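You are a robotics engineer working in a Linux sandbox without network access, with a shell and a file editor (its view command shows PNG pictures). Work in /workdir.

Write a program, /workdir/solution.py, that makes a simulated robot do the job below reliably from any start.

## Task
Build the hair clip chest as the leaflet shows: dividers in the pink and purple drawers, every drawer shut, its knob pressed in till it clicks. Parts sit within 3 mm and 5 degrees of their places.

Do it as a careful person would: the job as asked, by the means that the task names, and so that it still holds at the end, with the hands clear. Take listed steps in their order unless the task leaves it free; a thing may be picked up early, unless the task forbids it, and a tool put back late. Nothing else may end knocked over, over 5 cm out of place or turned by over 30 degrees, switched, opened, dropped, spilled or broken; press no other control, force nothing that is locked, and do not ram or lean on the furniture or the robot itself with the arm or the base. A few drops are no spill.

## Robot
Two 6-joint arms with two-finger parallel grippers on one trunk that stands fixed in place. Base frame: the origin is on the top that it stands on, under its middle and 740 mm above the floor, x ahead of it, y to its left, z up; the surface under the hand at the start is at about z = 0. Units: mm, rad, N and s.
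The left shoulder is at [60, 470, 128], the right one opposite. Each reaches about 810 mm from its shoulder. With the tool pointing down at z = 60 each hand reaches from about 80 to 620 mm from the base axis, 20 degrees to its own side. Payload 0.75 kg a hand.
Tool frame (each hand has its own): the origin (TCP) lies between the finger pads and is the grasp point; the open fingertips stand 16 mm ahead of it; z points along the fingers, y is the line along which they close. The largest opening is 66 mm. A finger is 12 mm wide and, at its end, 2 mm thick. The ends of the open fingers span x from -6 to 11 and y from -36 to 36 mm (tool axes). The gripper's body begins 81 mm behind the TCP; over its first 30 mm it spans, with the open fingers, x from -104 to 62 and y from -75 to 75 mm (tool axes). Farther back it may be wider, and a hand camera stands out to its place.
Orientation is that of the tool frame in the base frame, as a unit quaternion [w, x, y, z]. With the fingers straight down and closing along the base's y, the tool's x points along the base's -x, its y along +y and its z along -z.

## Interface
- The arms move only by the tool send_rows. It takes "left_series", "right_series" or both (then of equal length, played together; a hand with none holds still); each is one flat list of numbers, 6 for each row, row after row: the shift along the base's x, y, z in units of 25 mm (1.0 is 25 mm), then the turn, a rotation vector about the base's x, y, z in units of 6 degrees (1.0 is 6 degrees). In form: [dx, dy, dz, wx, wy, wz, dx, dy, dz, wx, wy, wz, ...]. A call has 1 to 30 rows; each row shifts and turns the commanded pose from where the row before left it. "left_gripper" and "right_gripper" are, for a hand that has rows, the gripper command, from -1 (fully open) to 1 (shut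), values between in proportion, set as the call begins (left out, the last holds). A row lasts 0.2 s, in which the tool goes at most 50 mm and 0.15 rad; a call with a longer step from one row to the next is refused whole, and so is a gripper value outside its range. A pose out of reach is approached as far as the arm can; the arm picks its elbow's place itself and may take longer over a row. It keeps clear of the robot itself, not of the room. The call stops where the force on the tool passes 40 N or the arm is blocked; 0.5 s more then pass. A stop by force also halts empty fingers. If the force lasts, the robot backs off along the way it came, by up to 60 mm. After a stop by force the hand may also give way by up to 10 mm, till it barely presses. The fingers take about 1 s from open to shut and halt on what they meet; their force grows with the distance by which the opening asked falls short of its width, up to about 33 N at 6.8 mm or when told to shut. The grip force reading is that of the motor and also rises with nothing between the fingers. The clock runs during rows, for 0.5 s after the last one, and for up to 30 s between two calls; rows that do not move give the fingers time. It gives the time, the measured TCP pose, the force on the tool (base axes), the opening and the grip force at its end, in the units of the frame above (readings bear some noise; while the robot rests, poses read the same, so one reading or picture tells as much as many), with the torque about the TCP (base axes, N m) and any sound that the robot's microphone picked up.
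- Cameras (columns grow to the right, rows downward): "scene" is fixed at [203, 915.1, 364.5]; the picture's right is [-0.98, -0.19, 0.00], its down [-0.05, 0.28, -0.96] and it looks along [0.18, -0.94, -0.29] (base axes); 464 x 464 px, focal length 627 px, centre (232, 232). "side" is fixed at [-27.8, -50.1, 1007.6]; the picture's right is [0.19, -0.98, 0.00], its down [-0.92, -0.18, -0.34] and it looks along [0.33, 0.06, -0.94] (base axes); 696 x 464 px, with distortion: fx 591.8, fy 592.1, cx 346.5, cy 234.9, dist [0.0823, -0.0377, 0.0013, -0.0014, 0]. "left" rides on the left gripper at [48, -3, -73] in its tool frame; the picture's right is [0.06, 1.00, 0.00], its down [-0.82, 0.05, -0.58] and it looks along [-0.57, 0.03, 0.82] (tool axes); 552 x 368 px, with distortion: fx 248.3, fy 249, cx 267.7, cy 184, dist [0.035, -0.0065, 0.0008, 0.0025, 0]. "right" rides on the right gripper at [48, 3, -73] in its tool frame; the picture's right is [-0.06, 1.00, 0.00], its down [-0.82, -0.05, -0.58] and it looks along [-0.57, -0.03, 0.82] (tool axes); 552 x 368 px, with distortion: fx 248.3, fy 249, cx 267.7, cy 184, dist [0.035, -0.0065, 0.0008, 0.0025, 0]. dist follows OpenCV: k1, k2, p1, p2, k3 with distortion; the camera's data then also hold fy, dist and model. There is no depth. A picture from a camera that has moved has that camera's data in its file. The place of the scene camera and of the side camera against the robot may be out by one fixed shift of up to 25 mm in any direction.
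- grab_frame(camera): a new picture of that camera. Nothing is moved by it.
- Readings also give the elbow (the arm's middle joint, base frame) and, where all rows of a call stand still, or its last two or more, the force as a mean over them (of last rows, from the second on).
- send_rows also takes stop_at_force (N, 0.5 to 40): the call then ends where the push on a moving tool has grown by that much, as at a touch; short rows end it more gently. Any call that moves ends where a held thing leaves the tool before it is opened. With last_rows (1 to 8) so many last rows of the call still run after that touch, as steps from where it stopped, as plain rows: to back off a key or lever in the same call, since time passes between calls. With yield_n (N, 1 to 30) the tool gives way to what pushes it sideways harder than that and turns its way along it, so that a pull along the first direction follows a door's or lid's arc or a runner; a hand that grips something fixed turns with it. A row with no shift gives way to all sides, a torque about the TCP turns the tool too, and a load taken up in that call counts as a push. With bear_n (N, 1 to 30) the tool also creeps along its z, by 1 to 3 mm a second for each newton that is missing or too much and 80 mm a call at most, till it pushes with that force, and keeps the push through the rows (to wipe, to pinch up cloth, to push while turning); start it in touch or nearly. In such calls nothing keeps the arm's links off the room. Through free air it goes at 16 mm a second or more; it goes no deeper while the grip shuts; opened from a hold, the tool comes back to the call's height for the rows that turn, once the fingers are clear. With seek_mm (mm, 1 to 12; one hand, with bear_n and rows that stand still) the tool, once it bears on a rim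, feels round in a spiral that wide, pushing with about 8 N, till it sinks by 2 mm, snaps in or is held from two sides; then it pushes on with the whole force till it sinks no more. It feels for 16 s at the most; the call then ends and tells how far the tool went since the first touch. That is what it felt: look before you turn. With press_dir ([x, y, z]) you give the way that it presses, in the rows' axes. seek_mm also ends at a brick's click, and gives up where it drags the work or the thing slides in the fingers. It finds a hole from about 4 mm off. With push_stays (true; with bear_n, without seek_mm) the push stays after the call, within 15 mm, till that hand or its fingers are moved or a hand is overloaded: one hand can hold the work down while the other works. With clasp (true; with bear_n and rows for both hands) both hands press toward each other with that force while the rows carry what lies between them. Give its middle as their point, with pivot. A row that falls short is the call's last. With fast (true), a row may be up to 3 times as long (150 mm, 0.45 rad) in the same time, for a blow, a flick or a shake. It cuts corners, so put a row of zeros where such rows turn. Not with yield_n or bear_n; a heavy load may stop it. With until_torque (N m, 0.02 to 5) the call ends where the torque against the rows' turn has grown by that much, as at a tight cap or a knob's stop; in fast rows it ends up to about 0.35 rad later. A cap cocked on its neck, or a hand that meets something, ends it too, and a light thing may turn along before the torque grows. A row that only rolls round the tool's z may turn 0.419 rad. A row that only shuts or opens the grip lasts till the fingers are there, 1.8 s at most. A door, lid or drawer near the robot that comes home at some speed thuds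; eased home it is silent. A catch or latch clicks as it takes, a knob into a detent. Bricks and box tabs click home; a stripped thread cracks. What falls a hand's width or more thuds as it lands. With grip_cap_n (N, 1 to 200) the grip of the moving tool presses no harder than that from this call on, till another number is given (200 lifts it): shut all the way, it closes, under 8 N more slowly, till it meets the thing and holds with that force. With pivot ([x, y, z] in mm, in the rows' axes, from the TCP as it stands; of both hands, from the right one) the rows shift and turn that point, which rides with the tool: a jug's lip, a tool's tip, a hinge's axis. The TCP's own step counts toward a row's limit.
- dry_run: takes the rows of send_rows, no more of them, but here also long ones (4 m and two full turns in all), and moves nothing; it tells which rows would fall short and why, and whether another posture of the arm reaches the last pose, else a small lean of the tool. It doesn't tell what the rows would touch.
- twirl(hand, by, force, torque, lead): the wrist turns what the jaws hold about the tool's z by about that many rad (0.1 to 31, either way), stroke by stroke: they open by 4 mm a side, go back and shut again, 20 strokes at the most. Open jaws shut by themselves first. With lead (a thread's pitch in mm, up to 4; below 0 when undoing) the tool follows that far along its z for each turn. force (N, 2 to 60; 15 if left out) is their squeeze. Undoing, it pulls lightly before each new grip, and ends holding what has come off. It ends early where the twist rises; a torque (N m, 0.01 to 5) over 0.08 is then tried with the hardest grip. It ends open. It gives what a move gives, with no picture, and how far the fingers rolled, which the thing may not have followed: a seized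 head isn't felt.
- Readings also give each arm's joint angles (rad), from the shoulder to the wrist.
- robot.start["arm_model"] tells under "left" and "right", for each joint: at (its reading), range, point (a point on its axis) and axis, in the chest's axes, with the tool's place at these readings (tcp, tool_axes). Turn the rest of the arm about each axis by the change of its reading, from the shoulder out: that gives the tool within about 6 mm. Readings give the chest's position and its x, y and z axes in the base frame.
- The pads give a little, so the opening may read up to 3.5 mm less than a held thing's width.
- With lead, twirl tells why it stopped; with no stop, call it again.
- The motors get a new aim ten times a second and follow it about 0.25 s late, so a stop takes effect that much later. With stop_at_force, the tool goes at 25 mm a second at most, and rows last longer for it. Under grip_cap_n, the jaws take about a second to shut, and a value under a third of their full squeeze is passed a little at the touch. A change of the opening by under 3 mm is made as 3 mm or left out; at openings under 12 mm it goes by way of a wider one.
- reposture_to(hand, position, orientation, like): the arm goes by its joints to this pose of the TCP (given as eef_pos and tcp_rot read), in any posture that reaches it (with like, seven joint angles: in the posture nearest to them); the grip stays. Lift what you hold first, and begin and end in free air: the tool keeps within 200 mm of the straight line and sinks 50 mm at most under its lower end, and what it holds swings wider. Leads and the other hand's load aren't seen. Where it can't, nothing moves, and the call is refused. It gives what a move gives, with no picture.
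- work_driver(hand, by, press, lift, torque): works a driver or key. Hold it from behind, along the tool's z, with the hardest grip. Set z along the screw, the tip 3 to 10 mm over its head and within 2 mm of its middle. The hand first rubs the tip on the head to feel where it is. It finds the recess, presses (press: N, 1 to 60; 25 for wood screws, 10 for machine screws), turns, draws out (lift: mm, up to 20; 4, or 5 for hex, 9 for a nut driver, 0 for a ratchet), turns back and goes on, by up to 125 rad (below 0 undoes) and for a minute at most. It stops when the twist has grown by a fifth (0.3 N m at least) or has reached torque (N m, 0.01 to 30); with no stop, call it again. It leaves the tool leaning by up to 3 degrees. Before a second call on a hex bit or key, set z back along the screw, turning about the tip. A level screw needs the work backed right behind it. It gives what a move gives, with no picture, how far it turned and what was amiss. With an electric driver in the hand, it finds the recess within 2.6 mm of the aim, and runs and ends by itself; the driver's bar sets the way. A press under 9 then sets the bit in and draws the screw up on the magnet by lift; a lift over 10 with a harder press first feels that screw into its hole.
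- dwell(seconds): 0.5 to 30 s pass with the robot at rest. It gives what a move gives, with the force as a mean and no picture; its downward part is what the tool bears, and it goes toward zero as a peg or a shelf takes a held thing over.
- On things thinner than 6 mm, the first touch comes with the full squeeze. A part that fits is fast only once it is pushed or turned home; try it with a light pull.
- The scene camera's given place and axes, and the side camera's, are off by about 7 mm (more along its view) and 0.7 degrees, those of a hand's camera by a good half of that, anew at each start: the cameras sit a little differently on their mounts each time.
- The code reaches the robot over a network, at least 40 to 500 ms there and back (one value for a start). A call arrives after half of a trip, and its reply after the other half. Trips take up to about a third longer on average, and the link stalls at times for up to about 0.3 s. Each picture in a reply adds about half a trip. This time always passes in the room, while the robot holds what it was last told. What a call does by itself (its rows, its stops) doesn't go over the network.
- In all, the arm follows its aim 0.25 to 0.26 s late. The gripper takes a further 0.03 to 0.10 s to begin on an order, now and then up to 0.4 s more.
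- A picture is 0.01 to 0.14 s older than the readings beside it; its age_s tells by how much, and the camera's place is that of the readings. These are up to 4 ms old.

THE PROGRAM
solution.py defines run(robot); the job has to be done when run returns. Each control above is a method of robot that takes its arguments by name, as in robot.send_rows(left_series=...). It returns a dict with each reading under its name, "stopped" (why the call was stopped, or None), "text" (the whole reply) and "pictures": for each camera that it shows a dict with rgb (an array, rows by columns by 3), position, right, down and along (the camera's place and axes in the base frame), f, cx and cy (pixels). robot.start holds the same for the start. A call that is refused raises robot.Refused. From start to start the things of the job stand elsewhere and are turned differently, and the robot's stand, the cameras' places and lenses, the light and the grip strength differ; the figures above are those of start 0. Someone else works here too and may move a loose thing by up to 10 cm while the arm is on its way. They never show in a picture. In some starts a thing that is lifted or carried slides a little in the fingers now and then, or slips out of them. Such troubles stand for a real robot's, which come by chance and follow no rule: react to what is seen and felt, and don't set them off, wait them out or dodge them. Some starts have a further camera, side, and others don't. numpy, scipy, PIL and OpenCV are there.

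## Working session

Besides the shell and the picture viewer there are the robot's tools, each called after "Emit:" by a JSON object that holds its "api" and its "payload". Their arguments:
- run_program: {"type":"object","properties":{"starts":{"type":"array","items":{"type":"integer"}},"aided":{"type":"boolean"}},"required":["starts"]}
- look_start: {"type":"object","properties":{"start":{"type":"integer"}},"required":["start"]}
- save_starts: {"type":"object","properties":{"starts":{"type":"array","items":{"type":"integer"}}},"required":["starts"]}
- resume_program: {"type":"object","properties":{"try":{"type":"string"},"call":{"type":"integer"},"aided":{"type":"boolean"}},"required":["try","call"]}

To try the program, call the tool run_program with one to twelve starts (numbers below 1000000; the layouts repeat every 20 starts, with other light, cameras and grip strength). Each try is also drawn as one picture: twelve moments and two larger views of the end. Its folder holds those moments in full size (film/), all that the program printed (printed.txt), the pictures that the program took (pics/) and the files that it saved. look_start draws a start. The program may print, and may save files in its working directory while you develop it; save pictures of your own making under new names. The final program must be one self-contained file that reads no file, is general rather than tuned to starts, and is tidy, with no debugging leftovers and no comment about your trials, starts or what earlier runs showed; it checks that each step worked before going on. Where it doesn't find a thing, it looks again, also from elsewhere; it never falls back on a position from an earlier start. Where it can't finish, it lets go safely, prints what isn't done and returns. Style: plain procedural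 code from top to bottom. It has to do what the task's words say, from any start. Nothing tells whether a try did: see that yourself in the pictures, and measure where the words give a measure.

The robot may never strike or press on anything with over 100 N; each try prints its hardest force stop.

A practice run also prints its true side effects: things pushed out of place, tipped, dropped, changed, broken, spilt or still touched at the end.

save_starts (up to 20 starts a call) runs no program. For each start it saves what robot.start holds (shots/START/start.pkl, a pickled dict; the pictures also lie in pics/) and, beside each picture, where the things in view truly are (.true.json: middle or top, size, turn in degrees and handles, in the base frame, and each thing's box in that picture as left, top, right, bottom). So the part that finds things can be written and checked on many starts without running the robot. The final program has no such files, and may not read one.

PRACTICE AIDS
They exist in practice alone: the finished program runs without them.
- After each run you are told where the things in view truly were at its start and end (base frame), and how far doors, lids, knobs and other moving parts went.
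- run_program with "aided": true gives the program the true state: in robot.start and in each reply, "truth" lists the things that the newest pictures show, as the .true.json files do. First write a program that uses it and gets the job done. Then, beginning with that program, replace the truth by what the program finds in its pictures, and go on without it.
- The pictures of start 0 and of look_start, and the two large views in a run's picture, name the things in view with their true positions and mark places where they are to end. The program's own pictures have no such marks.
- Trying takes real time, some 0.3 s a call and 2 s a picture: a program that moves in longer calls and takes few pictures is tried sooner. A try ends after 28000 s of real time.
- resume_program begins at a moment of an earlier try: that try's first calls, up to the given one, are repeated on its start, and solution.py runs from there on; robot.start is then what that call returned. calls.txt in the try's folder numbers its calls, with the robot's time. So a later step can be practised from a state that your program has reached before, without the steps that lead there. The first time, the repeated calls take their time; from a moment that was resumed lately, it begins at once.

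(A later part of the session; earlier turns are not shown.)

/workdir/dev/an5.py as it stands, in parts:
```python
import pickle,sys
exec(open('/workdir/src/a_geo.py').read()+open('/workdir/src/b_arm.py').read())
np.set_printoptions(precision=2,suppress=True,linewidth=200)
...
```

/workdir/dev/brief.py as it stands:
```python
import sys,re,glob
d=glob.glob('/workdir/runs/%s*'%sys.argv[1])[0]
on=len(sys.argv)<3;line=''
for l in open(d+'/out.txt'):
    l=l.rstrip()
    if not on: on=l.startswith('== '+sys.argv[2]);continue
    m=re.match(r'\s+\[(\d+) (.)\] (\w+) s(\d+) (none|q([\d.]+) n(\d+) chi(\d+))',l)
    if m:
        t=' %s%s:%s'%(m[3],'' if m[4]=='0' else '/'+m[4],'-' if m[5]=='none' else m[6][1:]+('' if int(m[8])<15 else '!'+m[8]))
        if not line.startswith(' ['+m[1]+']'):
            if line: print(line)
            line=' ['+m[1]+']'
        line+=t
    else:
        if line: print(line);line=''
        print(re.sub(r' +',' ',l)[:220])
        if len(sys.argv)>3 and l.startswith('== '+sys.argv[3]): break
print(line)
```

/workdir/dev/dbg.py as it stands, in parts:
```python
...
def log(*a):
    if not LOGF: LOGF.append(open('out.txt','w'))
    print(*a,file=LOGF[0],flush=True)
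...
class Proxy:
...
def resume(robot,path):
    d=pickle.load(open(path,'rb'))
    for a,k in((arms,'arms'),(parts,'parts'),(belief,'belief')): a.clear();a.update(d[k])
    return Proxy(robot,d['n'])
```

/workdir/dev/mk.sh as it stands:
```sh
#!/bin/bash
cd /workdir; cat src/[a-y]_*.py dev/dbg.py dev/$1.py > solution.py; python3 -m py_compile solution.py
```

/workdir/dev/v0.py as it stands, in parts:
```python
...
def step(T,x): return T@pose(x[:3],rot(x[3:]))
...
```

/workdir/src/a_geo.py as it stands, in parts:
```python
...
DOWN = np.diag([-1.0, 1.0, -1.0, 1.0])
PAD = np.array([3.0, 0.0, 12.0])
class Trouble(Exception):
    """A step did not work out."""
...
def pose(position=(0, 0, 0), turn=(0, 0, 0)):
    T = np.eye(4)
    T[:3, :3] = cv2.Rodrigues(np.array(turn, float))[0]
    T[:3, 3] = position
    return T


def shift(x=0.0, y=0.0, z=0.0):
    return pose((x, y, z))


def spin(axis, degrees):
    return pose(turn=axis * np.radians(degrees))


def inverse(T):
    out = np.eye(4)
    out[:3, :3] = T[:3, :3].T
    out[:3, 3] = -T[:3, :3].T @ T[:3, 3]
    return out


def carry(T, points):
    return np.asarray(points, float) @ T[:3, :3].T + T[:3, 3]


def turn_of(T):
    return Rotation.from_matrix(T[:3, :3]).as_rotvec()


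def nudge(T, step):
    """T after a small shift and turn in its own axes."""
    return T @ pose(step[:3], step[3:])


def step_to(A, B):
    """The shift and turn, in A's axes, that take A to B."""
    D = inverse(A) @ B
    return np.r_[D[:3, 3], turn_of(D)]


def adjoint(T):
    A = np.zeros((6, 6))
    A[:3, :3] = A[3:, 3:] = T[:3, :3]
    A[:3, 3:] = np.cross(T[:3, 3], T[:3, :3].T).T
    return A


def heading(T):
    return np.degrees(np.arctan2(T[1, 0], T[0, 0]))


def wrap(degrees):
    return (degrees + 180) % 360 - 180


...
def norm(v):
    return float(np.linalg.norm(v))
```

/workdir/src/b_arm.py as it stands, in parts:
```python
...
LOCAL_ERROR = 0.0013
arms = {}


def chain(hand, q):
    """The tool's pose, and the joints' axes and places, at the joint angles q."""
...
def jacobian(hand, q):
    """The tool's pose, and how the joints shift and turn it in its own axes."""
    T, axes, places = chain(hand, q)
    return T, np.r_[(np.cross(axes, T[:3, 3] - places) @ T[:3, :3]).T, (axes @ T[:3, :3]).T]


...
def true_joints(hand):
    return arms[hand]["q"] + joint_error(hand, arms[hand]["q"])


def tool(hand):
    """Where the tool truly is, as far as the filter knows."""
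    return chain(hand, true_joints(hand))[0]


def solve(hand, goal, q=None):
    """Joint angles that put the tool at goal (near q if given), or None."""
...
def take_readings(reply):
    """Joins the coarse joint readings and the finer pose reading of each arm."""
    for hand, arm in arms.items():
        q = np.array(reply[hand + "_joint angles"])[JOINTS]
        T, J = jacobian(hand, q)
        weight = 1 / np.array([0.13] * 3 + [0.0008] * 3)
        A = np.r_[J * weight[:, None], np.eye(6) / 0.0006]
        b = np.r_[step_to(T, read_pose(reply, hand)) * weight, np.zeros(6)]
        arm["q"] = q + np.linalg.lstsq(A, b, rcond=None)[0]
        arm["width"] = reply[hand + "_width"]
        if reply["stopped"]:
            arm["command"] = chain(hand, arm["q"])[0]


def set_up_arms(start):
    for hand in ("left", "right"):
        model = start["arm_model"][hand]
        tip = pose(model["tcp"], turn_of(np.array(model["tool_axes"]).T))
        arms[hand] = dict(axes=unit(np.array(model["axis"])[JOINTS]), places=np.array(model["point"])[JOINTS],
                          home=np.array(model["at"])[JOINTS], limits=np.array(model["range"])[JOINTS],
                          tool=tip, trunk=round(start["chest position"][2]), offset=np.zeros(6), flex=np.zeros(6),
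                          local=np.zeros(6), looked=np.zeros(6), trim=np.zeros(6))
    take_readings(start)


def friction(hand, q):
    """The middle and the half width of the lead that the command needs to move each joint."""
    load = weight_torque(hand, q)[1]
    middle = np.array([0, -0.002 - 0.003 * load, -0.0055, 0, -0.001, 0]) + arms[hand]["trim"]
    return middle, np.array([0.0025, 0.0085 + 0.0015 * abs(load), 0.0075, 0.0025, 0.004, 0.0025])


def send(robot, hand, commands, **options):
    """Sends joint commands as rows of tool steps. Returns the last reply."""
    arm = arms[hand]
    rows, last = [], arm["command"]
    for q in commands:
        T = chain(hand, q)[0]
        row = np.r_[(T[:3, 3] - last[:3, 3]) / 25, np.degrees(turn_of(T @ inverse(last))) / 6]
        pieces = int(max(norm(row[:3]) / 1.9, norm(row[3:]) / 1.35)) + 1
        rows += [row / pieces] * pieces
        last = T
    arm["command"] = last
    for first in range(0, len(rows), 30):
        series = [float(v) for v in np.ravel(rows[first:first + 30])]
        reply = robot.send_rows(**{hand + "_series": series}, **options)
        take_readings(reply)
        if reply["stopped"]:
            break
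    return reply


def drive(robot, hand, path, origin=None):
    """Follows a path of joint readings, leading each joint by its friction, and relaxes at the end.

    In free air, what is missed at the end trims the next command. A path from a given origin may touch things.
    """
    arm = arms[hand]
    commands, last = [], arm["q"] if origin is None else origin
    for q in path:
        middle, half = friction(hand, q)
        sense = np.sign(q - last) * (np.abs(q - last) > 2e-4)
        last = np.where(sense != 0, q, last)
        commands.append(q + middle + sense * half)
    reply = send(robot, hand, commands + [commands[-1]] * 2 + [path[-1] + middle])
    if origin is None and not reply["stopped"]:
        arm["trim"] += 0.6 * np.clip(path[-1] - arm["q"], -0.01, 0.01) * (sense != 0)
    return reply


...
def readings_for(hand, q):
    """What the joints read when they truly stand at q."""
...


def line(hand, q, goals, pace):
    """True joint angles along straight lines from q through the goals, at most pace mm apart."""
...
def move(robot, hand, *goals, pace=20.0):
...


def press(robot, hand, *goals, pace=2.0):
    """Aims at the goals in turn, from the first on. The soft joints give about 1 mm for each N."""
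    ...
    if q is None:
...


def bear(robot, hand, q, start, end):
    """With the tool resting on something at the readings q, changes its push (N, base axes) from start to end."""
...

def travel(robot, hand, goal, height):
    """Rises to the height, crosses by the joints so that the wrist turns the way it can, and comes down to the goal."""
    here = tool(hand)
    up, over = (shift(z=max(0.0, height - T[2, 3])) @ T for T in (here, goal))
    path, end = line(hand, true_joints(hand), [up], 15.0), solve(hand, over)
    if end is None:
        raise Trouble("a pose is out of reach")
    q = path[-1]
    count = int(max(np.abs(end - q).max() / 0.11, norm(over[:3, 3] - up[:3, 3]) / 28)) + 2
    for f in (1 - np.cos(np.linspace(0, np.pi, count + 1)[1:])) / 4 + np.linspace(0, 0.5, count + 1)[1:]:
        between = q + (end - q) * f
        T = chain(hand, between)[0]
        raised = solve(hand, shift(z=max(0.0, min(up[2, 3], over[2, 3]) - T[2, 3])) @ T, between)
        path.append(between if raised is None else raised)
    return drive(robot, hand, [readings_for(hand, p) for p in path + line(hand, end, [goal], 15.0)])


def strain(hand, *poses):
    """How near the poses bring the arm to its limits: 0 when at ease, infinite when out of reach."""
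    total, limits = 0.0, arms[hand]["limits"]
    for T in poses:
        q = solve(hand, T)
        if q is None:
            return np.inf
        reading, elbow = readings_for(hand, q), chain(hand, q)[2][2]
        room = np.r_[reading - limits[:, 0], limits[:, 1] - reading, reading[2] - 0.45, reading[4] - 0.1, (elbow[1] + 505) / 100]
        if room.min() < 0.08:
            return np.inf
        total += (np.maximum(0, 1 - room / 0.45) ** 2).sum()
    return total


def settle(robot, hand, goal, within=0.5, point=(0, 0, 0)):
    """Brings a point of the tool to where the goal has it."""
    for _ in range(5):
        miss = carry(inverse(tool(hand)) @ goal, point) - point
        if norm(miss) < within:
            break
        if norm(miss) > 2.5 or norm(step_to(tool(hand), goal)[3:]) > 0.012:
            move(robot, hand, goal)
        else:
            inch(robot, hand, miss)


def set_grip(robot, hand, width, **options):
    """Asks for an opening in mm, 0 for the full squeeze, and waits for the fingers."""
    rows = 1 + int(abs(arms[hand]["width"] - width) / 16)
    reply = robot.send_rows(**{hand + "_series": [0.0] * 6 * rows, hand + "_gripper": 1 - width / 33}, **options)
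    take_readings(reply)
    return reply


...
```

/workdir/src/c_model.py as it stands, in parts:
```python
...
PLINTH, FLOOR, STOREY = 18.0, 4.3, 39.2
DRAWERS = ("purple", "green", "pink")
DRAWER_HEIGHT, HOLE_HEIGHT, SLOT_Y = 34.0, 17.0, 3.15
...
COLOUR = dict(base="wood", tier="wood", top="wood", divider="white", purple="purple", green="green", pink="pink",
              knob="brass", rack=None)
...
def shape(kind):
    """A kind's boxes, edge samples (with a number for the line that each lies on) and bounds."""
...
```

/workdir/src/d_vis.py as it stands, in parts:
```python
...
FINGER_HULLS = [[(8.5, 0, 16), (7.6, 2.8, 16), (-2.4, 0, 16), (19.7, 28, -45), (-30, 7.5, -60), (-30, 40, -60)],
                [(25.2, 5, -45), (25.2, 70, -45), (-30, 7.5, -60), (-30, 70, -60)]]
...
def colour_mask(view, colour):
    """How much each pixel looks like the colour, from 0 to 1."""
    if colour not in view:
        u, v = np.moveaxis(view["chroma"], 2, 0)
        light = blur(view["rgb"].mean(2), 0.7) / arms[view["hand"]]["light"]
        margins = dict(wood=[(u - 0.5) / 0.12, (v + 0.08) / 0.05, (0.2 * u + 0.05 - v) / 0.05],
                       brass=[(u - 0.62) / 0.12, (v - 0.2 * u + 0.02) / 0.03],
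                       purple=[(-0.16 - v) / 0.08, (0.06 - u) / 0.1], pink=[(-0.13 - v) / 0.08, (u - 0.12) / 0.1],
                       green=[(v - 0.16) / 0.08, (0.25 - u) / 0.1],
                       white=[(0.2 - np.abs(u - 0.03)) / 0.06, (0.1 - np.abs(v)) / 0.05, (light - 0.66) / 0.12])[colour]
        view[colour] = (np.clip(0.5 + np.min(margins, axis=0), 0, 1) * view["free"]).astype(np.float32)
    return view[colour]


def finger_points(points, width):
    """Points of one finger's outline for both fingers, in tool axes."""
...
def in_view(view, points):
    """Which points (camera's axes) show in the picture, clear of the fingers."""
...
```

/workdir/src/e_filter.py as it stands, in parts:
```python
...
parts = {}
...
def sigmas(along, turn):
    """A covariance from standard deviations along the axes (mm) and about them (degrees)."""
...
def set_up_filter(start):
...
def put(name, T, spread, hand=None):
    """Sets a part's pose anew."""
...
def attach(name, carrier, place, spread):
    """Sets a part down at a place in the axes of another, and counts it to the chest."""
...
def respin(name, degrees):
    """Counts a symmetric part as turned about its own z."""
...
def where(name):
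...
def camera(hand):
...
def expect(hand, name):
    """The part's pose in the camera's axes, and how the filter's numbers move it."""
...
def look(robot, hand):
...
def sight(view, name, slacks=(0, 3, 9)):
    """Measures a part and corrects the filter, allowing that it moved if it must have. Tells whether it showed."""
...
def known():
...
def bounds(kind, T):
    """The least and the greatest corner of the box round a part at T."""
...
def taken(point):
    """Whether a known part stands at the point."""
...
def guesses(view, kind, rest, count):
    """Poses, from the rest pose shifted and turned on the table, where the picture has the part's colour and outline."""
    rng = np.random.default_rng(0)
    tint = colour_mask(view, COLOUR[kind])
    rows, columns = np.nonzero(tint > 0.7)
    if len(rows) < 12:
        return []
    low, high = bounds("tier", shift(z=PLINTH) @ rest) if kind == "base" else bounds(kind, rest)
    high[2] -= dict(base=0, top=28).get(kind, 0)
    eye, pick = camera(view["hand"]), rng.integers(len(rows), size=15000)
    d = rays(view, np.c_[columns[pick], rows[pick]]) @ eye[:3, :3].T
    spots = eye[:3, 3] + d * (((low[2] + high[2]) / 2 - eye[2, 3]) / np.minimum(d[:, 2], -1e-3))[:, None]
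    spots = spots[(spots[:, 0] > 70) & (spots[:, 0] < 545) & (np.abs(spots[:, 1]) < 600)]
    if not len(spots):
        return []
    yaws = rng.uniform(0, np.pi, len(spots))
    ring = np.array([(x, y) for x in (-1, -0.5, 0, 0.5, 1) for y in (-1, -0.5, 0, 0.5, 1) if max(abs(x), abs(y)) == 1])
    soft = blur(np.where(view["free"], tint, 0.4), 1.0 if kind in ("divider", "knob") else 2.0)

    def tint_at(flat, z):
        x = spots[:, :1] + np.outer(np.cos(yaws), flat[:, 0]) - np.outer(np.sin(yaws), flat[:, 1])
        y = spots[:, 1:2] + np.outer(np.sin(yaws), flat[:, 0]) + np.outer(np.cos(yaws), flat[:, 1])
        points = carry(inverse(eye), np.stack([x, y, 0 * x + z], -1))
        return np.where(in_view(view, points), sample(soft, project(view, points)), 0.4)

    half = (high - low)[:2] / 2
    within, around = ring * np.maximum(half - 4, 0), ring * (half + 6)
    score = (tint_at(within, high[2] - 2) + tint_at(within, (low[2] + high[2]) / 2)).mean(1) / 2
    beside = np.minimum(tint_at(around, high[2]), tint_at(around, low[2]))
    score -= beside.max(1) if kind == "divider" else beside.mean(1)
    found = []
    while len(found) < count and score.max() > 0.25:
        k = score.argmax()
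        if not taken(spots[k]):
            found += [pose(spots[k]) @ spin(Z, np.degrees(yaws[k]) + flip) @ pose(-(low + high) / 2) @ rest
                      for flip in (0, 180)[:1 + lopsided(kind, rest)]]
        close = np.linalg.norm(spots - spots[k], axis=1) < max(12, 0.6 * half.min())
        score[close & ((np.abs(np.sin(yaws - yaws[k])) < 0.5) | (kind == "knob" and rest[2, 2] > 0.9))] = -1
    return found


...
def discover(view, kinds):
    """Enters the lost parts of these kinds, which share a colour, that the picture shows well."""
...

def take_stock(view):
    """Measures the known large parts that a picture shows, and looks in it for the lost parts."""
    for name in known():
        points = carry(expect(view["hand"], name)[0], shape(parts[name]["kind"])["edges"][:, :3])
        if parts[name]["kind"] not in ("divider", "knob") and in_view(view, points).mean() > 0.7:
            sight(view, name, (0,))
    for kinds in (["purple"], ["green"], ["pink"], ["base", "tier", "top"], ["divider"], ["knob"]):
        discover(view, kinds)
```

View /workdir/v/a.jpg

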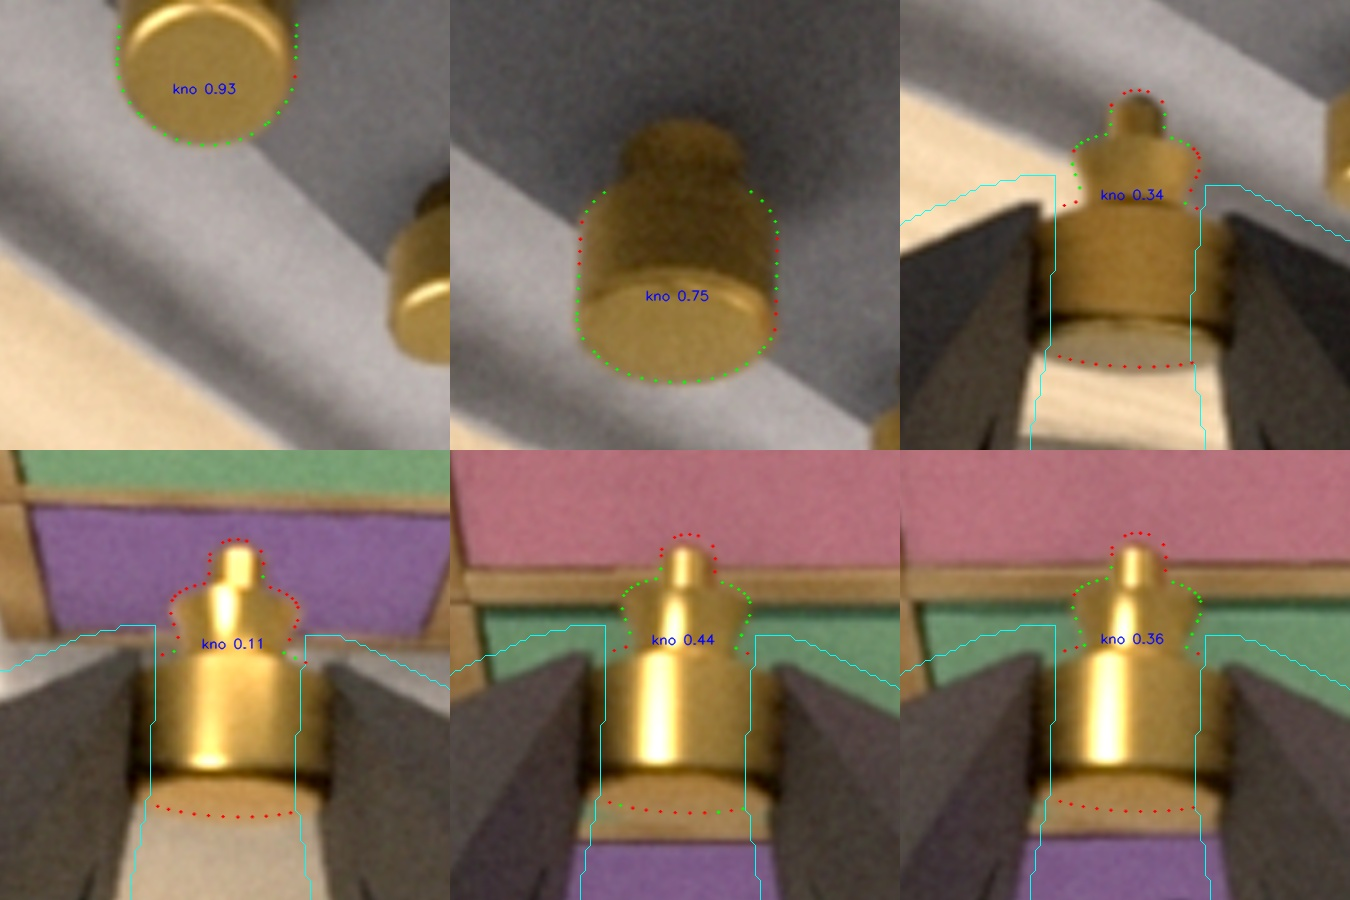

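```bash
cd /workdir && python3 - <<'EOF'
p='src/d_vis.py';s=open(p).read()
s=s.replace('''        margins = dict(wood=''','''        ridge = cv2.morphologyEx(light, cv2.MORPH_TOPHAT, np.ones((11, 11), np.uint8))
        margins = dict(ridge=[(0.3 - np.abs(u - 0.03)) / 0.06, (0.12 - np.abs(v)) / 0.05, (light - 0.72) / 0.15, (ridge - 0.25) / 0.15],
                       wood=''')
open(p,'w').write(s)
p='src/e_filter.py';s=open(p).read()
s=s.replace('''    tint = colour_mask(view, COLOUR[kind])
    rows, columns''','''    tint = colour_mask(view, "ridge" if kind == "divider" else COLOUR[kind])
    rows, columns''')
s=s.replace('''    score = (tint_at(within, high[2] - 2) + tint_at(within, (low[2] + high[2]) / 2)).mean(1) / 2
''','''    score = (tint_at(within, high[2]) + tint_at(within, level_seen)).mean(1) / 2
''').replace('''(((low[2] + high[2]) / 2 - eye[2, 3]) / np.minimum''','''((level_seen - eye[2, 3]) / np.minimum''')
s=s.replace('''    eye, pick = camera(view["hand"]), rng''','''    level_seen = high[2] if kind == "divider" else (low[2] + high[2]) / 2
    eye, pick = camera(view["hand"]), rng''')
s=s.replace('''pose(-(low + high) / 2) @ rest''','''shift(*-(low + high)[:2] / 2, -level_seen) @ rest''')
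s=s.replace("if not taken(spots[k]):","if not taken(spots[k] - 2 * Z):")
open(p,'w').write(s)

p='src/b_arm.py';s=open(p).read()
a=s.index('def travel(robot');b=s.index('def strain(')
s=s[:a]+s[b:]
s=s.replace('''        if reply["stopped"]:
            arm["command"] = chain(hand, arm["q"])[0]
''','''    sounds.extend(line for line in reply["text"].split("\\n") if line.startswith("heard"))
''').replace("arms = {}\n","arms = {}\nsounds = []\n")
s=s.replace('''        reply = robot.send_rows(**{hand + "_series": series}, **options)
        take_readings(reply)
        if reply["stopped"]:
            break
    return reply
''','''        reply = send_rows(robot, hand, series)
    return reply
''').replace('def send(robot, hand, commands, **options):','''def send_rows(robot, hand, series, **options):
    """One call. A stop or a row that falls short leaves the command in doubt, and is trouble."""
    reply = robot.send_rows(**{hand + "_series": series}, **options)
    take_readings(reply)
    if reply["stopped"] or "out of reach" in reply["text"]:
        arms[hand]["command"] = chain(hand, arms[hand]["q"])[0]
        raise Trouble(reply["stopped"] or "the arm fell short")
    return reply


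def send(robot, hand, commands):''')
s=s.replace('if origin is None and not reply["stopped"]:','if origin is None:')
a=s.index('def set_grip(');
s=s[:a]+'''def set_grip(robot, hand, width):
    """Asks for an opening in mm, 0 for the full squeeze, and waits for the fingers."""
    if abs(arms[hand]["width"] - width) > 2:
        rows = 1 + int(abs(arms[hand]["width"] - width) / 16)
        send_rows(robot, hand, [0.0] * 6 * rows, **{hand + "_gripper": 1 - width / 33})


def take_command(robot, hand):
    """Gives the arm its present pose outright, so that its command is known from then on."""
    q = arms[hand]["q"]
    T = chain(hand, q + friction(hand, q)[0])[0]
    x, y, z, w = Rotation.from_matrix(T[:3, :3]).as_quat()
    take_readings(robot.reposture_to(hand=hand, position=T[:3, 3].tolist(), orientation=[w, x, y, z],
                                     like=np.insert(q, 2, 0.0).tolist()))
    arms[hand]["command"] = T
'''
s=s.replace('looked=np.zeros(6), trim=np.zeros(6))','looked=np.zeros(6), trim=np.zeros(6), way_out=[], leaning=None)')
s=s.replace('''        if norm(miss) < within:
''','''        log('    settle', miss)
        if norm(miss) < within:
''')
open(p,'w').write(s)
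EOF
cat > src/f_hands.py <<'EOF'


# ---------------------------------------------------------------- moving among the parts

PARK = dict(left=shift(250, 300, 230) @ DOWN, right=shift(270, -300, 230) @ DOWN)
BODY = np.array([(x, y, z) for x in np.linspace(-104, 62, 8) for y in np.linspace(-75, 75, 7) for z in (-81, -110)]
                + [(x, y, -62) for x in (30, 64) for y in (-21, 0, 21)]
                + [(x, y, z) for x in (-35, 35) for y in (-35, 35) for z in (-140, -170, -200)])


def held(hand):
    return next((name for name, part in parts.items() if part["hand"] == hand), None)


def clashes(points, margin, but=None):
    """Whether any of the points comes within the margin of a known part."""
    for name in known():
        form, p = shape(parts[name]["kind"]), carry(inverse(where(name)), points)
        if name != but and ((p > form["low"] - margin) & (p < form["high"] + margin)).all(1).any():
            return True
    return False


def cramped(T, name):
    """Whether the gripper's body at T is too near the table, the robot's pole or any part but the one named."""
    points = carry(T, BODY)
    near_pole = np.linalg.norm(points[:, :2], axis=1) < np.where(points[:, 2] < 120, 66, 25)
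    return points[:, 2].min() < 13 or near_pole.any() or clashes(points, np.array([12, 12, 4]), name)


def travel(robot, hand, goal):
    """Rises till all is clear, crosses by the joints so that the wrist turns the way it can, and comes down to the goal."""
    here, name = tool(hand), held(hand)
    points = np.vstack([BODY, *finger_points(FINGER_HULLS[0], arms[hand]["width"])]
                       + ([carry(parts[name]["pose"], shape(parts[name]["kind"])["edges"][::5, :3])] if name else []))
    for height in np.arange(min(here[2, 3], goal[2, 3]), 330, 15):
        up, over = (shift(z=max(0.0, height - T[2, 3])) @ T for T in (here, goal))
        rise, end = line(hand, true_joints(hand), [up], 15.0), solve(hand, over)
        if end is None:
            raise Trouble("a pose is out of reach")
        count = int(max(np.abs(end - rise[-1]).max() / 0.11, norm(over[:3, 3] - up[:3, 3]) / 28)) + 2
        across = []
        for f in (1 - np.cos(np.linspace(0, np.pi, count + 1)[1:])) / 4 + np.linspace(0, 0.5, count + 1)[1:]:
            between = rise[-1] + (end - rise[-1]) * f
            T = chain(hand, between)[0]
            raised = solve(hand, shift(z=max(0.0, height - T[2, 3])) @ T, between)
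            across.append(between if raised is None else raised)
        swept = np.vstack([carry(chain(hand, q)[0], points) for q in rise[-1:] + across])
        if swept[:, 2].min() > 45 and not clashes(swept, np.array([25, 25, 18])):
            break
    drive(robot, hand, [readings_for(hand, q) for q in rise + across + line(hand, end, [goal], 15.0)])


def park(robot, hand):
    """Takes the hand off the chest if it leans on it, and out of the other's way."""
    arm = arms[hand]
    if arm["leaning"] is not None:
        push, arm["leaning"] = arm["leaning"], None
        bear(robot, hand, arm["q"], push, 0 * push)
        move(robot, hand, shift(z=35) @ tool(hand), pace=10)
    if norm(tool(hand)[:3, 3] - PARK[hand][:3, 3]) > 40:
        travel(robot, hand, PARK[hand])


def make_way(robot, hand):
    """Parks the other hand, unless that holds the chest down."""
    other = "left" if hand == "right" else "right"
    if arms[other]["leaning"] is None:
        park(robot, other)


def grasps(point, turns, leans):
    """Tool poses in a part's axes with the pads at the point, each with a cost: the first lean is the best."""
    return [(shift(*point) @ spin(Z, turn) @ spin(Y, -lean) @ DOWN @ pose(-PAD), abs(lean - leans[0]) / 100)
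            for turn in turns for lean in leans]


def easiest(hand, options, *places):
    """The grasp that strains the arm least with the part at and just above these places, and its cost."""
    costs = [cost + strain(hand, *[shift(z=rise) @ T @ G for T in places for rise in (0, 45)]) for G, cost in options]
    return options[int(np.argmin(costs))][0], min(costs)


# ---------------------------------------------------------------- looking for parts

def loose(kind):
    return [name for name in known() if parts[name]["kind"] == kind and not parts[name]["built"]]


def look_down(robot, hand, point, distance, leans):
    """A picture from above the point, or None if the arm can't get there."""
    options = [(G @ shift(z=-distance), cost + 0.3 * (turn != 0)) for turn in (0, 40, -40, 80, -80)
               for G, cost in grasps((0, 0, 0), (turn,), leans)]
    costs = [cost + strain(hand, pose(point) @ G) for G, cost in options]
    if min(costs) == np.inf:
        return None
    make_way(robot, hand)
    travel(robot, hand, pose(point) @ options[int(np.argmin(costs))][0])
    set_grip(robot, hand, 66)
    return look(robot, hand)


def survey(robot, rows, kind=None):
    """Looks the table over in rows, with each hand on its own side, till a part of the kind is found."""
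    for hand in arms:
        park(robot, hand)
    for x in rows:
        for hand, lanes in (("left", (370, 215, 60)), ("right", (-60, -215, -370))):
            for y in lanes:
                view = look_down(robot, hand, (x, y, 0), 215, (-10, 5, 20, 35))
                if view:
                    take_stock(view)
                if kind and loose(kind):
                    return


def find(robot, hand, kind):
    """A loose part of the kind, freshly made out from close above."""
    for _ in range(6):
        if not loose(kind):
            survey(robot, (265, 150, 380), kind)
        if not loose(kind):
            break
        name = min(loose(kind), key=lambda name: norm(where(name)[:2, 3] - (250, 0)))
        low, high = bounds(kind, where(name))
        spot = np.r_[(low + high)[:2] / 2, high[2]]
        view = look_down(robot, hand, spot, 115, (0, 15, 30))
        if view is None:
            raise Trouble(name + " is out of reach")
        for other in loose(kind):
            parts[other]["lost"] = other == name or share_in_view(view, other) > 0.7
        unseen = loose(kind)
        discover(view, [kind])
        seen = [other for other in loose(kind) if other not in unseen]
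        if seen:
            return min(seen, key=lambda other: norm(where(other)[:3, 3] - spot))
        view = look_down(robot, hand, spot * (1, 1, 0) - 25 * X, 230, (0, 15, 30))
        if view:
            discover(view, [kind])
    raise Trouble("no loose " + kind + " part is to be seen")


def must_see(robot, hand, *names):
    """Takes a picture and measures the parts in it. A loose one that doesn't show counts as lost."""
    view = look(robot, hand)
    for name in names:
        if not sight(view, name):
            parts[name]["lost"] = not parts[name]["built"] and not parts[name]["hand"]
            raise Trouble(name + " is not where it was")
    return view


def sight_all(robot, hand, *names):
    view = look(robot, hand)
    return [sight(view, name) for name in names]


# ---------------------------------------------------------------- taking and placing

GRIP_WIDTH = dict(base=6, tier=6, top=12, purple=56, green=56, pink=56, divider=49, knob=15)


def grip_holds(hand, name):
    return -3.8 < arms[hand]["width"] - GRIP_WIDTH[parts[name]["kind"]] < 1.5


def choose_grasp(hand, name, options, flips, *places):
    """The easiest grasp of a part that is to go to the places, if need be from another of its like sides."""
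    best = None, np.inf, 0
    for flip in flips:
        T = where(name) @ spin(Z, flip)
        roomy = [(G, cost) for G, cost in options if not cramped(T @ G, name)]
        if roomy:
            best = min(best, easiest(hand, roomy, T, *places) + (flip,), key=lambda choice: choice[1])
    if best[0] is None:
        raise Trouble(name + " is out of reach")
    respin(name, best[2])
    return best[0]


def take_hold(hand, name, G):
    """Enters a part as held: the pads centre it and square it, and leave the rest as it stood."""
    parts[name].update(origin=where(name), racked=False)
    G = nudge(G, step_to(G, inverse(where(name)) @ tool(hand)) * (1, 0, 1, 0, 1, 0))
    A = adjoint(G @ pose(PAD))
    put(name, inverse(G), A @ sigmas(np.array([1.0, 0.5, 1.0]), np.array([2.0, 2.0, 1.5])) @ A.T, hand=hand)


def pick(robot, hand, name, G, opening):
    """Looks at the part twice on the way in, grips it and checks the grip."""
    travel(robot, hand, where(name) @ G @ shift(z=-65))
    must_see(robot, hand, name)
    set_grip(robot, hand, opening)
    move(robot, hand, where(name) @ G @ shift(z=-26), pace=12)
    must_see(robot, hand, name)
    goal = where(name) @ G
    arms[hand]["way_out"] = [goal @ shift(z=-40)]
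    move(robot, hand, goal @ shift(z=-20), goal, pace=7)
    settle(robot, hand, goal, 0.9, PAD)
    log('  pick miss', name, step_to(tool(hand), goal) * [1, 1, 1, 57, 57, 57])
    set_grip(robot, hand, 0)
    if not grip_holds(hand, name):
        set_grip(robot, hand, opening)
        raise Trouble("the grip on " + name + " failed")
    take_hold(hand, name, G)
    arms[hand]["way_out"] = []


def fetch(robot, hand, kind, options, flips, opening, *places):
    """Finds a part of the kind, picks it up and lifts it clear, unless the hand holds one already."""
    if not held(hand):
        name = find(robot, hand, kind)
        pick(robot, hand, name, choose_grasp(hand, name, options, flips, *places), opening)
        move(robot, hand, shift(z=25) @ tool(hand), pace=6)
    return held(hand)


def holding(name, place):
    """The tool pose that has the held part at the place."""
    return place @ inverse(parts[name]["pose"])


def offset(name, place, point=(0, 0, 0)):
    """How far a point of the part is from where the place has it, in the place's axes."""
    return carry(inverse(place) @ where(name), point) - point


def work_in(robot, hand, name, at, way, watch, point=(0, 0, 0), push=5.5, depth=2.2, force=0):
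    """Lines the held part up before the mouth of its seat and pushes it in, at least by the depth.

    at() is its pose at the mouth and way the direction that leads in, in its own axes. Where it catches, it is
    drawn back and tried a little to the side.
    """
    sides = [axis for axis in (X, Y, Z) if abs(axis @ way) < 0.5]
    for a, b in ((0, 0), (0, 0), (1, 0), (-1, 0), (0, 1), (0, -1), (1, 1), (-1, -1), (1, -1), (-1, 1), (2, 0), (-2, 0), (0, 2), (0, -2)):
        aside = 0.7 * (a * sides[0] + b * sides[1])
        sight_all(robot, hand, *watch)
        back, before, within = (holding(name, at() @ pose(aside + reach * way)) for reach in (-4, -2.5, push))
        settle(robot, hand, before, 0.45, carry(parts[name]["pose"], point))
        log('  before', offset(name, at(), point), turn_of(inverse(at()) @ where(name)) * 57.3)
        if norm(offset(name, at(), point) - aside + 2.5 * way) > 4:
            break
        press(robot, hand, before, within)
        if force:
            bear(robot, hand, arms[hand]["q"], 0 * way, force * at()[:3, :3] @ way)
        log('  pressed', offset(name, at(), point))
        if offset(name, at(), point) @ way > depth:
            return
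        press(robot, hand, within, before, back, pace=3)
    raise Trouble(name + " does not go in")


def set_down(robot, hand):
    """Puts the held part back where it stood. A knob is laid down where the top stood."""
    name = held(hand)
    place = parts[name]["origin"]
    if parts[name]["kind"] == "knob":
        place = pose(parts["top"]["origin"][:3, 3] + 9 * Z, turn_of(spin(Y, -90) @ spin(Z, 180)))
    travel(robot, hand, shift(z=30) @ holding(name, place))
    press(robot, hand, shift(z=30) @ holding(name, place), holding(name, place), pace=5)
    set_grip(robot, hand, min(66, arms[hand]["width"] + 18))
    put(name, place, sigmas(3, 3))
    move(robot, hand, tool(hand) @ shift(z=-50), pace=10)


def recover(robot):
    """After trouble: backs out, notes a dropped part, and makes sure of the arms' commands."""
    for hand, arm in arms.items():
        name, way_out, arm["way_out"] = held(hand), arm["way_out"], []
        if name:
            take_readings(robot.dwell(seconds=1))
        if name and not grip_holds(hand, name):
            put(name, where(name), sigmas(3, 3))
            parts[name]["lost"] = True
        if arm["leaning"] is None:
            try:
                move(robot, hand, *way_out or [shift(z=15) @ tool(hand)], pace=8)
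            except Trouble:
                pass
            take_command(robot, hand)
EOF
cat > src/g_steps.py <<'EOF'


# ---------------------------------------------------------------- the steps of the leaflet

def place_base(robot):
    """Slides the base to where both arms reach it, with its front toward the robot."""
    if not loose("base"):
        survey(robot, (265, 150, 380), "base")
    if not loose("base"):
        raise Trouble("the base is not to be seen")
    y = where("base")[1, 3]
    edges = np.array([corner[1] for name in known() if name != "base" for corner in bounds(parts[name]["kind"], where(name))])
    right, left = edges[edges < y].max(initial=y - 200), edges[edges > y].min(initial=y + 200)
    y, lane = min(max(0, right + 115), left - 113), (left + right) / 2
    spot = shift(295, y) @ spin(Z, -90 + 0.36 * min(y, 0))
    options = grasps((0, 0, PLINTH + STOREY - 16), (90, -90), (0, 15, -15, 25, -25))
    hand = min(arms, key=lambda hand: easiest(hand, options, where("base"), spot)[1])
    find(robot, hand, "base")
    pick(robot, hand, "base", choose_grasp(hand, "base", options, (0,), spot), 34)
    start, q = where("base"), true_joints(hand)
    spot[2, 3] = start[2, 3]
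    end = solve(hand, holding("base", spot))
    turn = np.degrees(end[5] - q[5]) * -jacobian(hand, q)[1][5, 5]
    turn += wrap(heading(spot) - heading(start) - turn)
    middle = (start[0, 3] + spot[0, 3]) / 2
    places = [shift(middle, lane, start[2, 3] + 6) @ spin(Z, heading(start) + turn * f) for f in (0, 1 / 3, 2 / 3, 1)]
    places = [start, shift(z=6) @ start] + places + [shift(z=6) @ spot]
    try:
        press(robot, hand, *[holding("base", T) for T in places], pace=12)
        beyond = pose(np.clip(spot[:3, 3] - where("base")[:3, 3], -15, 15) * (1, 1, 0)) @ places[-1]
        press(robot, hand, holding("base", places[-1]), holding("base", beyond), pace=5)
        press(robot, hand, holding("base", beyond), shift(z=start[2, 3] - where("base")[2, 3]) @ tool(hand), pace=5)
        log('  base', offset("base", spot), turn, hand)
    finally:
        put("base", shift(*where("base")[:2, 3], start[2, 3]) @ spin(Z, heading(where("base"))),
            sigmas(np.array([3, 3, 1]), np.array([0.3, 0.3, 2])))
        set_grip(robot, hand, 40)
        move(robot, hand, shift(z=70) @ tool(hand))
    set_grip(robot, hand, 66)
    must_see(robot, hand, "base")
    if norm(offset("base", spot)) > 25 or abs(wrap(heading(where("base")) - heading(spot))) > 10:
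        raise Trouble("the base did not follow")
    parts["base"]["built"] = True


def drawer_place(storey, side):
    """A shut drawer's pose in the axes of its storey."""
    return shift(31.5 * side, -2.0, 3.5 + PLINTH * (storey == "base"))


def put_drawer(robot, colour, storey, side):
    """Slides a drawer in as far as the fingers let it go."""
    hand, rear = "right", (0, 47, 10)

    def at(out, up=0.0):
        return where(storey) @ drawer_place(storey, side) @ shift(0, -out, up)

    name = fetch(robot, hand, colour, grasps((0, -34, 18), (90,), (0, 10, -10, 20)), (0,), 66, at(110), at(30))
    travel(robot, hand, holding(name, at(125, 20)))
    must_see(robot, hand, name, storey)
    arms[hand]["way_out"] = [holding(name, at(105, 3))]
    move(robot, hand, holding(name, at(105, 3)), holding(name, at(99, 2.5)), pace=8)
    work_in(robot, hand, name, lambda: at(95, 2.5), Y, [storey, name], rear)
    press(robot, hand, *[holding(name, at(out, up)) for out, up in ((90, 2.5), (80, 2), (30, 2), (28, -0.5))], pace=5)
    log('  slid', offset(name, at(28), rear), turn_of(inverse(at(0)) @ where(name)) * 57.3)
    out = -offset(name, at(0))[1]
    if out > 38:
        raise Trouble(name + " sticks")
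    set_grip(robot, hand, 66)
    attach(name, storey, drawer_place(storey, side) @ shift(y=-out), sigmas(np.array([0.4, 2, 0.3]), 0.4))
    arms[hand]["way_out"] = []
    return name


def shut_drawer(robot, name, storey, side):
    """Pushes the drawer home with the fingertips."""
    hand = "right"
    tip = shift(0, -47, 17) @ spin(Z, 90) @ spin(Y, -25) @ DOWN @ shift(2.3, 0, -15.5)

    def at(out, up=0.0):
        return where(storey) @ drawer_place(storey, side) @ shift(0, -out, up)

    sight_all(robot, hand, storey, name)
    out = -offset(name, at(0))[1]
    move(robot, hand, shift(z=30) @ tool(hand), at(out + 12, 32) @ tip, at(out + 8) @ tip, pace=10)
    set_grip(robot, hand, 24)
    press(robot, hand, at(out + 8) @ tip, at(min(out, 8)) @ tip, at(-2.5) @ tip, at(-2.5) @ tip, pace=4)
    log('  home', step_to(at(0) @ tip, tool(hand)))
    attach(name, storey, drawer_place(storey, side), sigmas(np.array([0.4, 1.5, 0.3]), 0.3))
    move(robot, hand, at(15) @ tip, at(15, 60) @ tip @ spin(Y, 25), pace=12)
    set_grip(robot, hand, 66)
    must_see(robot, hand, storey, name)
    log('  end', offset(name, at(0)), turn_of(inverse(at(0)) @ where(name)) * 57.3)
    if offset(name, at(0))[1] < -2:
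        raise Trouble(name + " is not shut")


def put_divider(robot, drawer, storey):
    """Leads a divider between the drawer's ribs and lets it slide down."""
    hand = "left"

    def at(z):
        return where(drawer) @ shift(0, SLOT_Y, z)

    name = fetch(robot, hand, "divider", grasps((0, 0, 25), (90,), (0, 10, 20, 30)), (0, 180), 62, at(12))
    travel(robot, hand, holding(name, at(56)))
    must_see(robot, hand, storey, drawer, name)
    arms[hand]["way_out"] = [holding(name, at(45))]
    move(robot, hand, holding(name, at(38)), pace=5)
    work_in(robot, hand, name, lambda: at(DRAWER_HEIGHT), -Z, [storey, drawer, name], push=4.5)
    work_in(robot, hand, name, lambda: at(26), -Z, [drawer, name])
    press(robot, hand, *[holding(name, at(z)) for z in (20.5, 16.5)])
    log('  in', offset(name, at(0)))
    set_grip(robot, hand, 62)
    attach(name, drawer, shift(0, SLOT_Y, 4), sigmas(np.array([0.7, 0.7, 3]), 1))
    arms[hand]["way_out"] = []
    return name


def seat_divider(robot, name, drawer, storey):
    """Checks that the divider stands on the drawer's floor, and presses it down if not."""
    hand = "left"
    home = where(drawer) @ shift(0, SLOT_Y, 3)
    move(robot, hand, shift(z=home[2, 3] + 68 - tool(hand)[2, 3]) @ tool(hand), pace=8)
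    seen = sight_all(robot, hand, storey, drawer, name)[-1]
    home = where(drawer) @ shift(0, SLOT_Y, 3)
    log('  end', seen, offset(name, home), turn_of(inverse(home) @ where(name)) * 57.3)
    if not seen or offset(name, home)[2] > 1.5:
        tip = tool(hand)
        tip[:3, 3] = carry(home, (0, 0, 28)) - tip[:3, :3] @ (3, 0, 15.5)
        set_grip(robot, hand, 16)
        move(robot, hand, shift(z=20) @ tip, pace=8)
        press(robot, hand, shift(z=20) @ tip, shift(z=-5) @ tip, pace=3)
        height = tool(hand)[2, 3] - tip[2, 3]
        log('  touch', height)
        move(robot, hand, shift(z=25) @ tip, pace=8)
        set_grip(robot, hand, 62)
        attach(name, drawer, shift(0, SLOT_Y, 3 + max(height, 0)), sigmas(0.7, 1))
        if abs(height) > 2.5:
            raise Trouble(name + " does not stand in its slot")


def put_on(robot, kind, storey):
    """Sets a tier or the top on the pegs of the storey below."""
    hand, seat = "left", shift(z=STOREY + PLINTH * (storey == "base"))

    def at(z):
        return where(storey) @ seat @ shift(z=z)

    if kind == "tier":
        name = fetch(robot, hand, kind, grasps((0, 0, STOREY - 14), (90,), (0, 10, 20, 30)), (0,), 30, at(0))
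    else:
        name = fetch(robot, hand, kind, grasps((0, 0, 30), (180,), (-20, -30)), (0, 180), 30, at(0))
    travel(robot, hand, holding(name, at(28) @ shift(x=-70)))
    if not sight_all(robot, hand, name, storey)[0]:
        raise Trouble(name + " can't be made out in the hand")
    arms[hand]["way_out"] = [holding(name, at(22))]
    move(robot, hand, holding(name, at(22)), holding(name, at(10)), pace=6)
    work_in(robot, hand, name, lambda: at(6), -Z, [name])
    press(robot, hand, *[holding(name, at(z)) for z in (0.5, -2)])
    bear(robot, hand, arms[hand]["q"], -2 * Z, -10 * Z)
    log('  home', offset(name, at(0)), turn_of(inverse(at(0)) @ where(name)) * 57.3)
    height = max(offset(name, at(0), (x, y, 0))[2] for x in (-64, 64) for y in (-46, 46))
    bear(robot, hand, arms[hand]["q"], -10 * Z, -1 * Z)
    if height > 3:
        raise Trouble(name + " does not go down")
    set_grip(robot, hand, 30)
    attach(name, storey, seat, sigmas(0.5, 0.4))
    arms[hand]["way_out"] = []
    return name


def check_on(robot, name, storey):
    """Lifts the hand away and checks that the tier or the top sits on the storey."""
    hand = "left"
    move(robot, hand, shift(z=where(name)[2, 3] + 90 - tool(hand)[2, 3]) @ tool(hand), pace=10)
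    set_grip(robot, hand, 66)
    must_see(robot, hand, name)
    place = where(storey) @ shift(z=STOREY + PLINTH * (storey == "base"))
    log('  end', offset(name, place), turn_of(inverse(place) @ where(name)) * 57.3)
    if norm(offset(name, place)) > 3:
        raise Trouble(name + " does not sit on " + storey)


def hold_down(robot):
    """Sets the right hand's fingertips on the front of the top and leans on it, so that the chest stands firm."""
    hand = "right"

    def at(z):
        return where("top") @ shift(0, -24, 10 + z) @ spin(Z, 90) @ spin(X, 25) @ spin(Y, 15) @ DOWN @ shift(2.3, 0, -15.5)

    make_way(robot, hand)
    set_grip(robot, hand, 66)
    travel(robot, hand, at(45))
    must_see(robot, hand, "top")
    set_grip(robot, hand, 0)
    move(robot, hand, at(6), pace=8)
    press(robot, hand, at(6), at(-3))
    push = -20 * Z - 3 * where("top")[:3, 1]
    reply = bear(robot, hand, arms[hand]["q"], push / 6, push)
    arms[hand]["leaning"] = push
    log('  held', step_to(at(0), tool(hand)), reply["right_ft_force"])


def put_knob(robot, drawer, storey):
    """Leads a knob's pin into the drawer's hole and presses, ever harder, till it clicks."""
    hand = "left"

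    def at(out):
        return where(drawer) @ shift(0, -47 - out, HOLE_HEIGHT) @ spin(X, 90) @ spin(Z, -70) @ shift(z=-0.7)

    def beside():
        return pose(where(storey)[:3, 0] * -(135 + offset(drawer, where(storey))[0])) @ at(18)

    if held(hand):
        set_down(robot, hand)
    if arms["right"]["leaning"] is None:
        hold_down(robot)
    name = fetch(robot, hand, "knob", grasps((0, 0, 16), (0,), (45, 52)), range(0, 360, 30), 30, at(0))
    if arms["right"]["leaning"] is None:
        hold_down(robot)
    travel(robot, hand, holding(name, beside()))
    arms[hand]["way_out"] = [holding(name, at(18)), holding(name, beside())]
    move(robot, hand, holding(name, at(18)))
    must_see(robot, hand, drawer)
    move(robot, hand, holding(name, at(5)), pace=6)
    sounds.clear()
    work_in(robot, hand, name, lambda: at(0), -Z, [drawer], push=5, depth=3.5, force=5)
    way, force = -at(0)[:3, 2], 5
    while not any("snap" in sound or "click" in sound for sound in sounds):
        if force > 28 or offset(name, at(0))[2] < -12:
            bear(robot, hand, arms[hand]["q"], force * way, 0 * way)
            raise Trouble(name + " does not click")
        reply = bear(robot, hand, arms[hand]["q"], force * way, (force + 3) * way)
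        force += 3
        log('  push', force, offset(name, at(0)), reply["left_ft_force"], reply["right_ft_force"])
    bear(robot, hand, arms[hand]["q"], force * way, 2 * way)
    set_grip(robot, hand, 30)
    attach(name, drawer, inverse(where(drawer)) @ at(-4.9), sigmas(0.5, 1))
    arms[hand]["way_out"] = [tool(hand) @ shift(z=-28), pose(beside()[:3, 3] - at(18)[:3, 3]) @ tool(hand) @ shift(z=-28)]
    return name


def check_knob(robot, name, drawer):
    """Draws the hand back and checks that the knob stays in its drawer."""
    hand = "left"
    if arms[hand]["way_out"]:
        back, aside = arms[hand]["way_out"]
        move(robot, hand, back, pace=10)
        seen = sight_all(robot, hand, drawer, name)
        log('  end', seen, offset(name, where(drawer)))
        move(robot, hand, aside)
        arms[hand]["way_out"] = []


# ---------------------------------------------------------------- the job

def attempt(robot, step, *arguments):
    """Carries a step out, trying again after trouble."""
    for tries_left in (4, 3, 2, 1, 0):
        try:
            return step(robot, *arguments)
        except (Trouble, robot.Refused) as trouble:
            print("Trouble:", trouble)
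            log('TROUBLE', trouble)
            recover(robot)
            if not tries_left:
                raise


def build(robot, to_do):
    """Goes through the leaflet, striking each finished stage off the list."""
    attempt(robot, survey, (265,))
    attempt(robot, place_base)
    storey, drawers = "base", []
    for colour in DRAWERS:
        pair = []
        for side in (-1, 1):
            pair.append(attempt(robot, put_drawer, colour, storey, side))
            attempt(robot, shut_drawer, pair[-1], storey, side)
        to_do.pop(0)
        if colour != "green":
            for drawer in pair:
                attempt(robot, seat_divider, attempt(robot, put_divider, drawer, storey), drawer, storey)
            to_do.pop(0)
        drawers += [(drawer, storey) for drawer in reversed(pair)]
        below, storey = storey, attempt(robot, put_on, "top" if colour == "pink" else "tier", storey)
        attempt(robot, check_on, storey, below)
        to_do.pop(0)
    for drawer, storey in drawers:
        attempt(robot, check_knob, attempt(robot, put_knob, drawer, storey), drawer)
    to_do.pop(0)


def clear_hands(robot):
    for hand in arms:
        if held(hand):
            set_down(robot, hand)
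    for hand in arms:
        park(robot, hand)


def run(robot):
    for state in (arms, parts, belief, sounds):
        state.clear()
    set_up_arms(robot.start)
    set_up_filter(robot.start)
    to_do = ["purple drawers", "their dividers", "first tier", "green drawers", "second tier", "pink drawers",
             "their dividers", "top", "knobs"]
    try:
        for hand in arms:
            take_command(robot, hand)
        build(robot, to_do)
    except (Trouble, robot.Refused):
        print("Not done:", ", ".join(to_do))
    try:
        attempt(robot, clear_hands)
    except (Trouble, robot.Refused):
        print("The hands could not be cleared.")
EOF
python3 - <<'EOF'
p='/workdir/src/e_filter.py';s=open(p).read()
s=s.replace('''        points = carry(expect(view["hand"], name)[0], shape(parts[name]["kind"])["edges"][:, :3])
        if parts[name]["kind"] not in ("divider", "knob") and in_view(view, points).mean() > 0.7:
''','''        if parts[name]["kind"] not in ("divider", "knob") and not parts[name]["built"] and share_in_view(view, name) > 0.7:
''').replace('''def take_stock(view):''','''def share_in_view(view, name):
    return in_view(view, carry(expect(view["hand"], name)[0], shape(parts[name]["kind"])["edges"][:, :3])).mean()


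def take_stock(view):''')
open(p,'w').write(s)
p='/workdir/dev/brief.py';s=open(p).read()
s=s.replace(r"(\w+) s(\d+) (none",r"([\w ]+?) s(-?\d+) (none").replace("t=' %s%s:%s'%(m[3],","t=' %s%s:%s'%(m[3][:3]+m[3][-1]*m[3][-1].isdigit(),").replace("    m=re.match","    if 'settle' in l: continue\n    m=re.match")
open(p,'w').write(s)
EOF
cat > dev/x3.py <<'EOF'
RESUME=None
UNTIL=None
class Halt(BaseException): pass
_attempt,_run,_take=attempt,run,take_command
DONE=[];STEP=[0]
def attempt(robot,step,*a):
    k=STEP[0];STEP[0]+=1
    if k<len(DONE): return DONE[k]
    r=_attempt(robot,step,*a);DONE.append(r)
    log('== %d %s %s at call %d t=%.0f cpu=%.0f'%(k,step.__name__,r,robot.n,robot.t,time.process_time()))
    pickle.dump(dict(arms=arms,parts=parts,belief=belief,n=robot.n,done=DONE),open('cp_%d.pk'%k,'wb'))
    if k==UNTIL: raise Halt
    return r
def run(robot):
    try:
        if RESUME:
            path='/workdir/runs/%s/cp_%d.pk'%RESUME
            robot=resume(robot,path);DONE.extend(pickle.load(open(path,'rb'))['done'])
            build(robot,list(range(9)));attempt(robot,clear_hands)
        else: _run(Proxy(robot))
    except Halt: pass
EOF
dev/mk.sh x3; python3 dev/s2.py 3 9 10 11 14 17
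```

```text
3 11s  BAD:purple 2[ 441. -223.   20.]/2
9 12s  BAD:knob 6[287. 206.  11.]/99
10 13s  BAD:divider 4[335. -12.  19.]/13
11 12s  BAD:purple 2[ 260. -186.   20.]/-179
14 11s  BAD:knob 6[274. 138.  11.]/99
17 11s 
```

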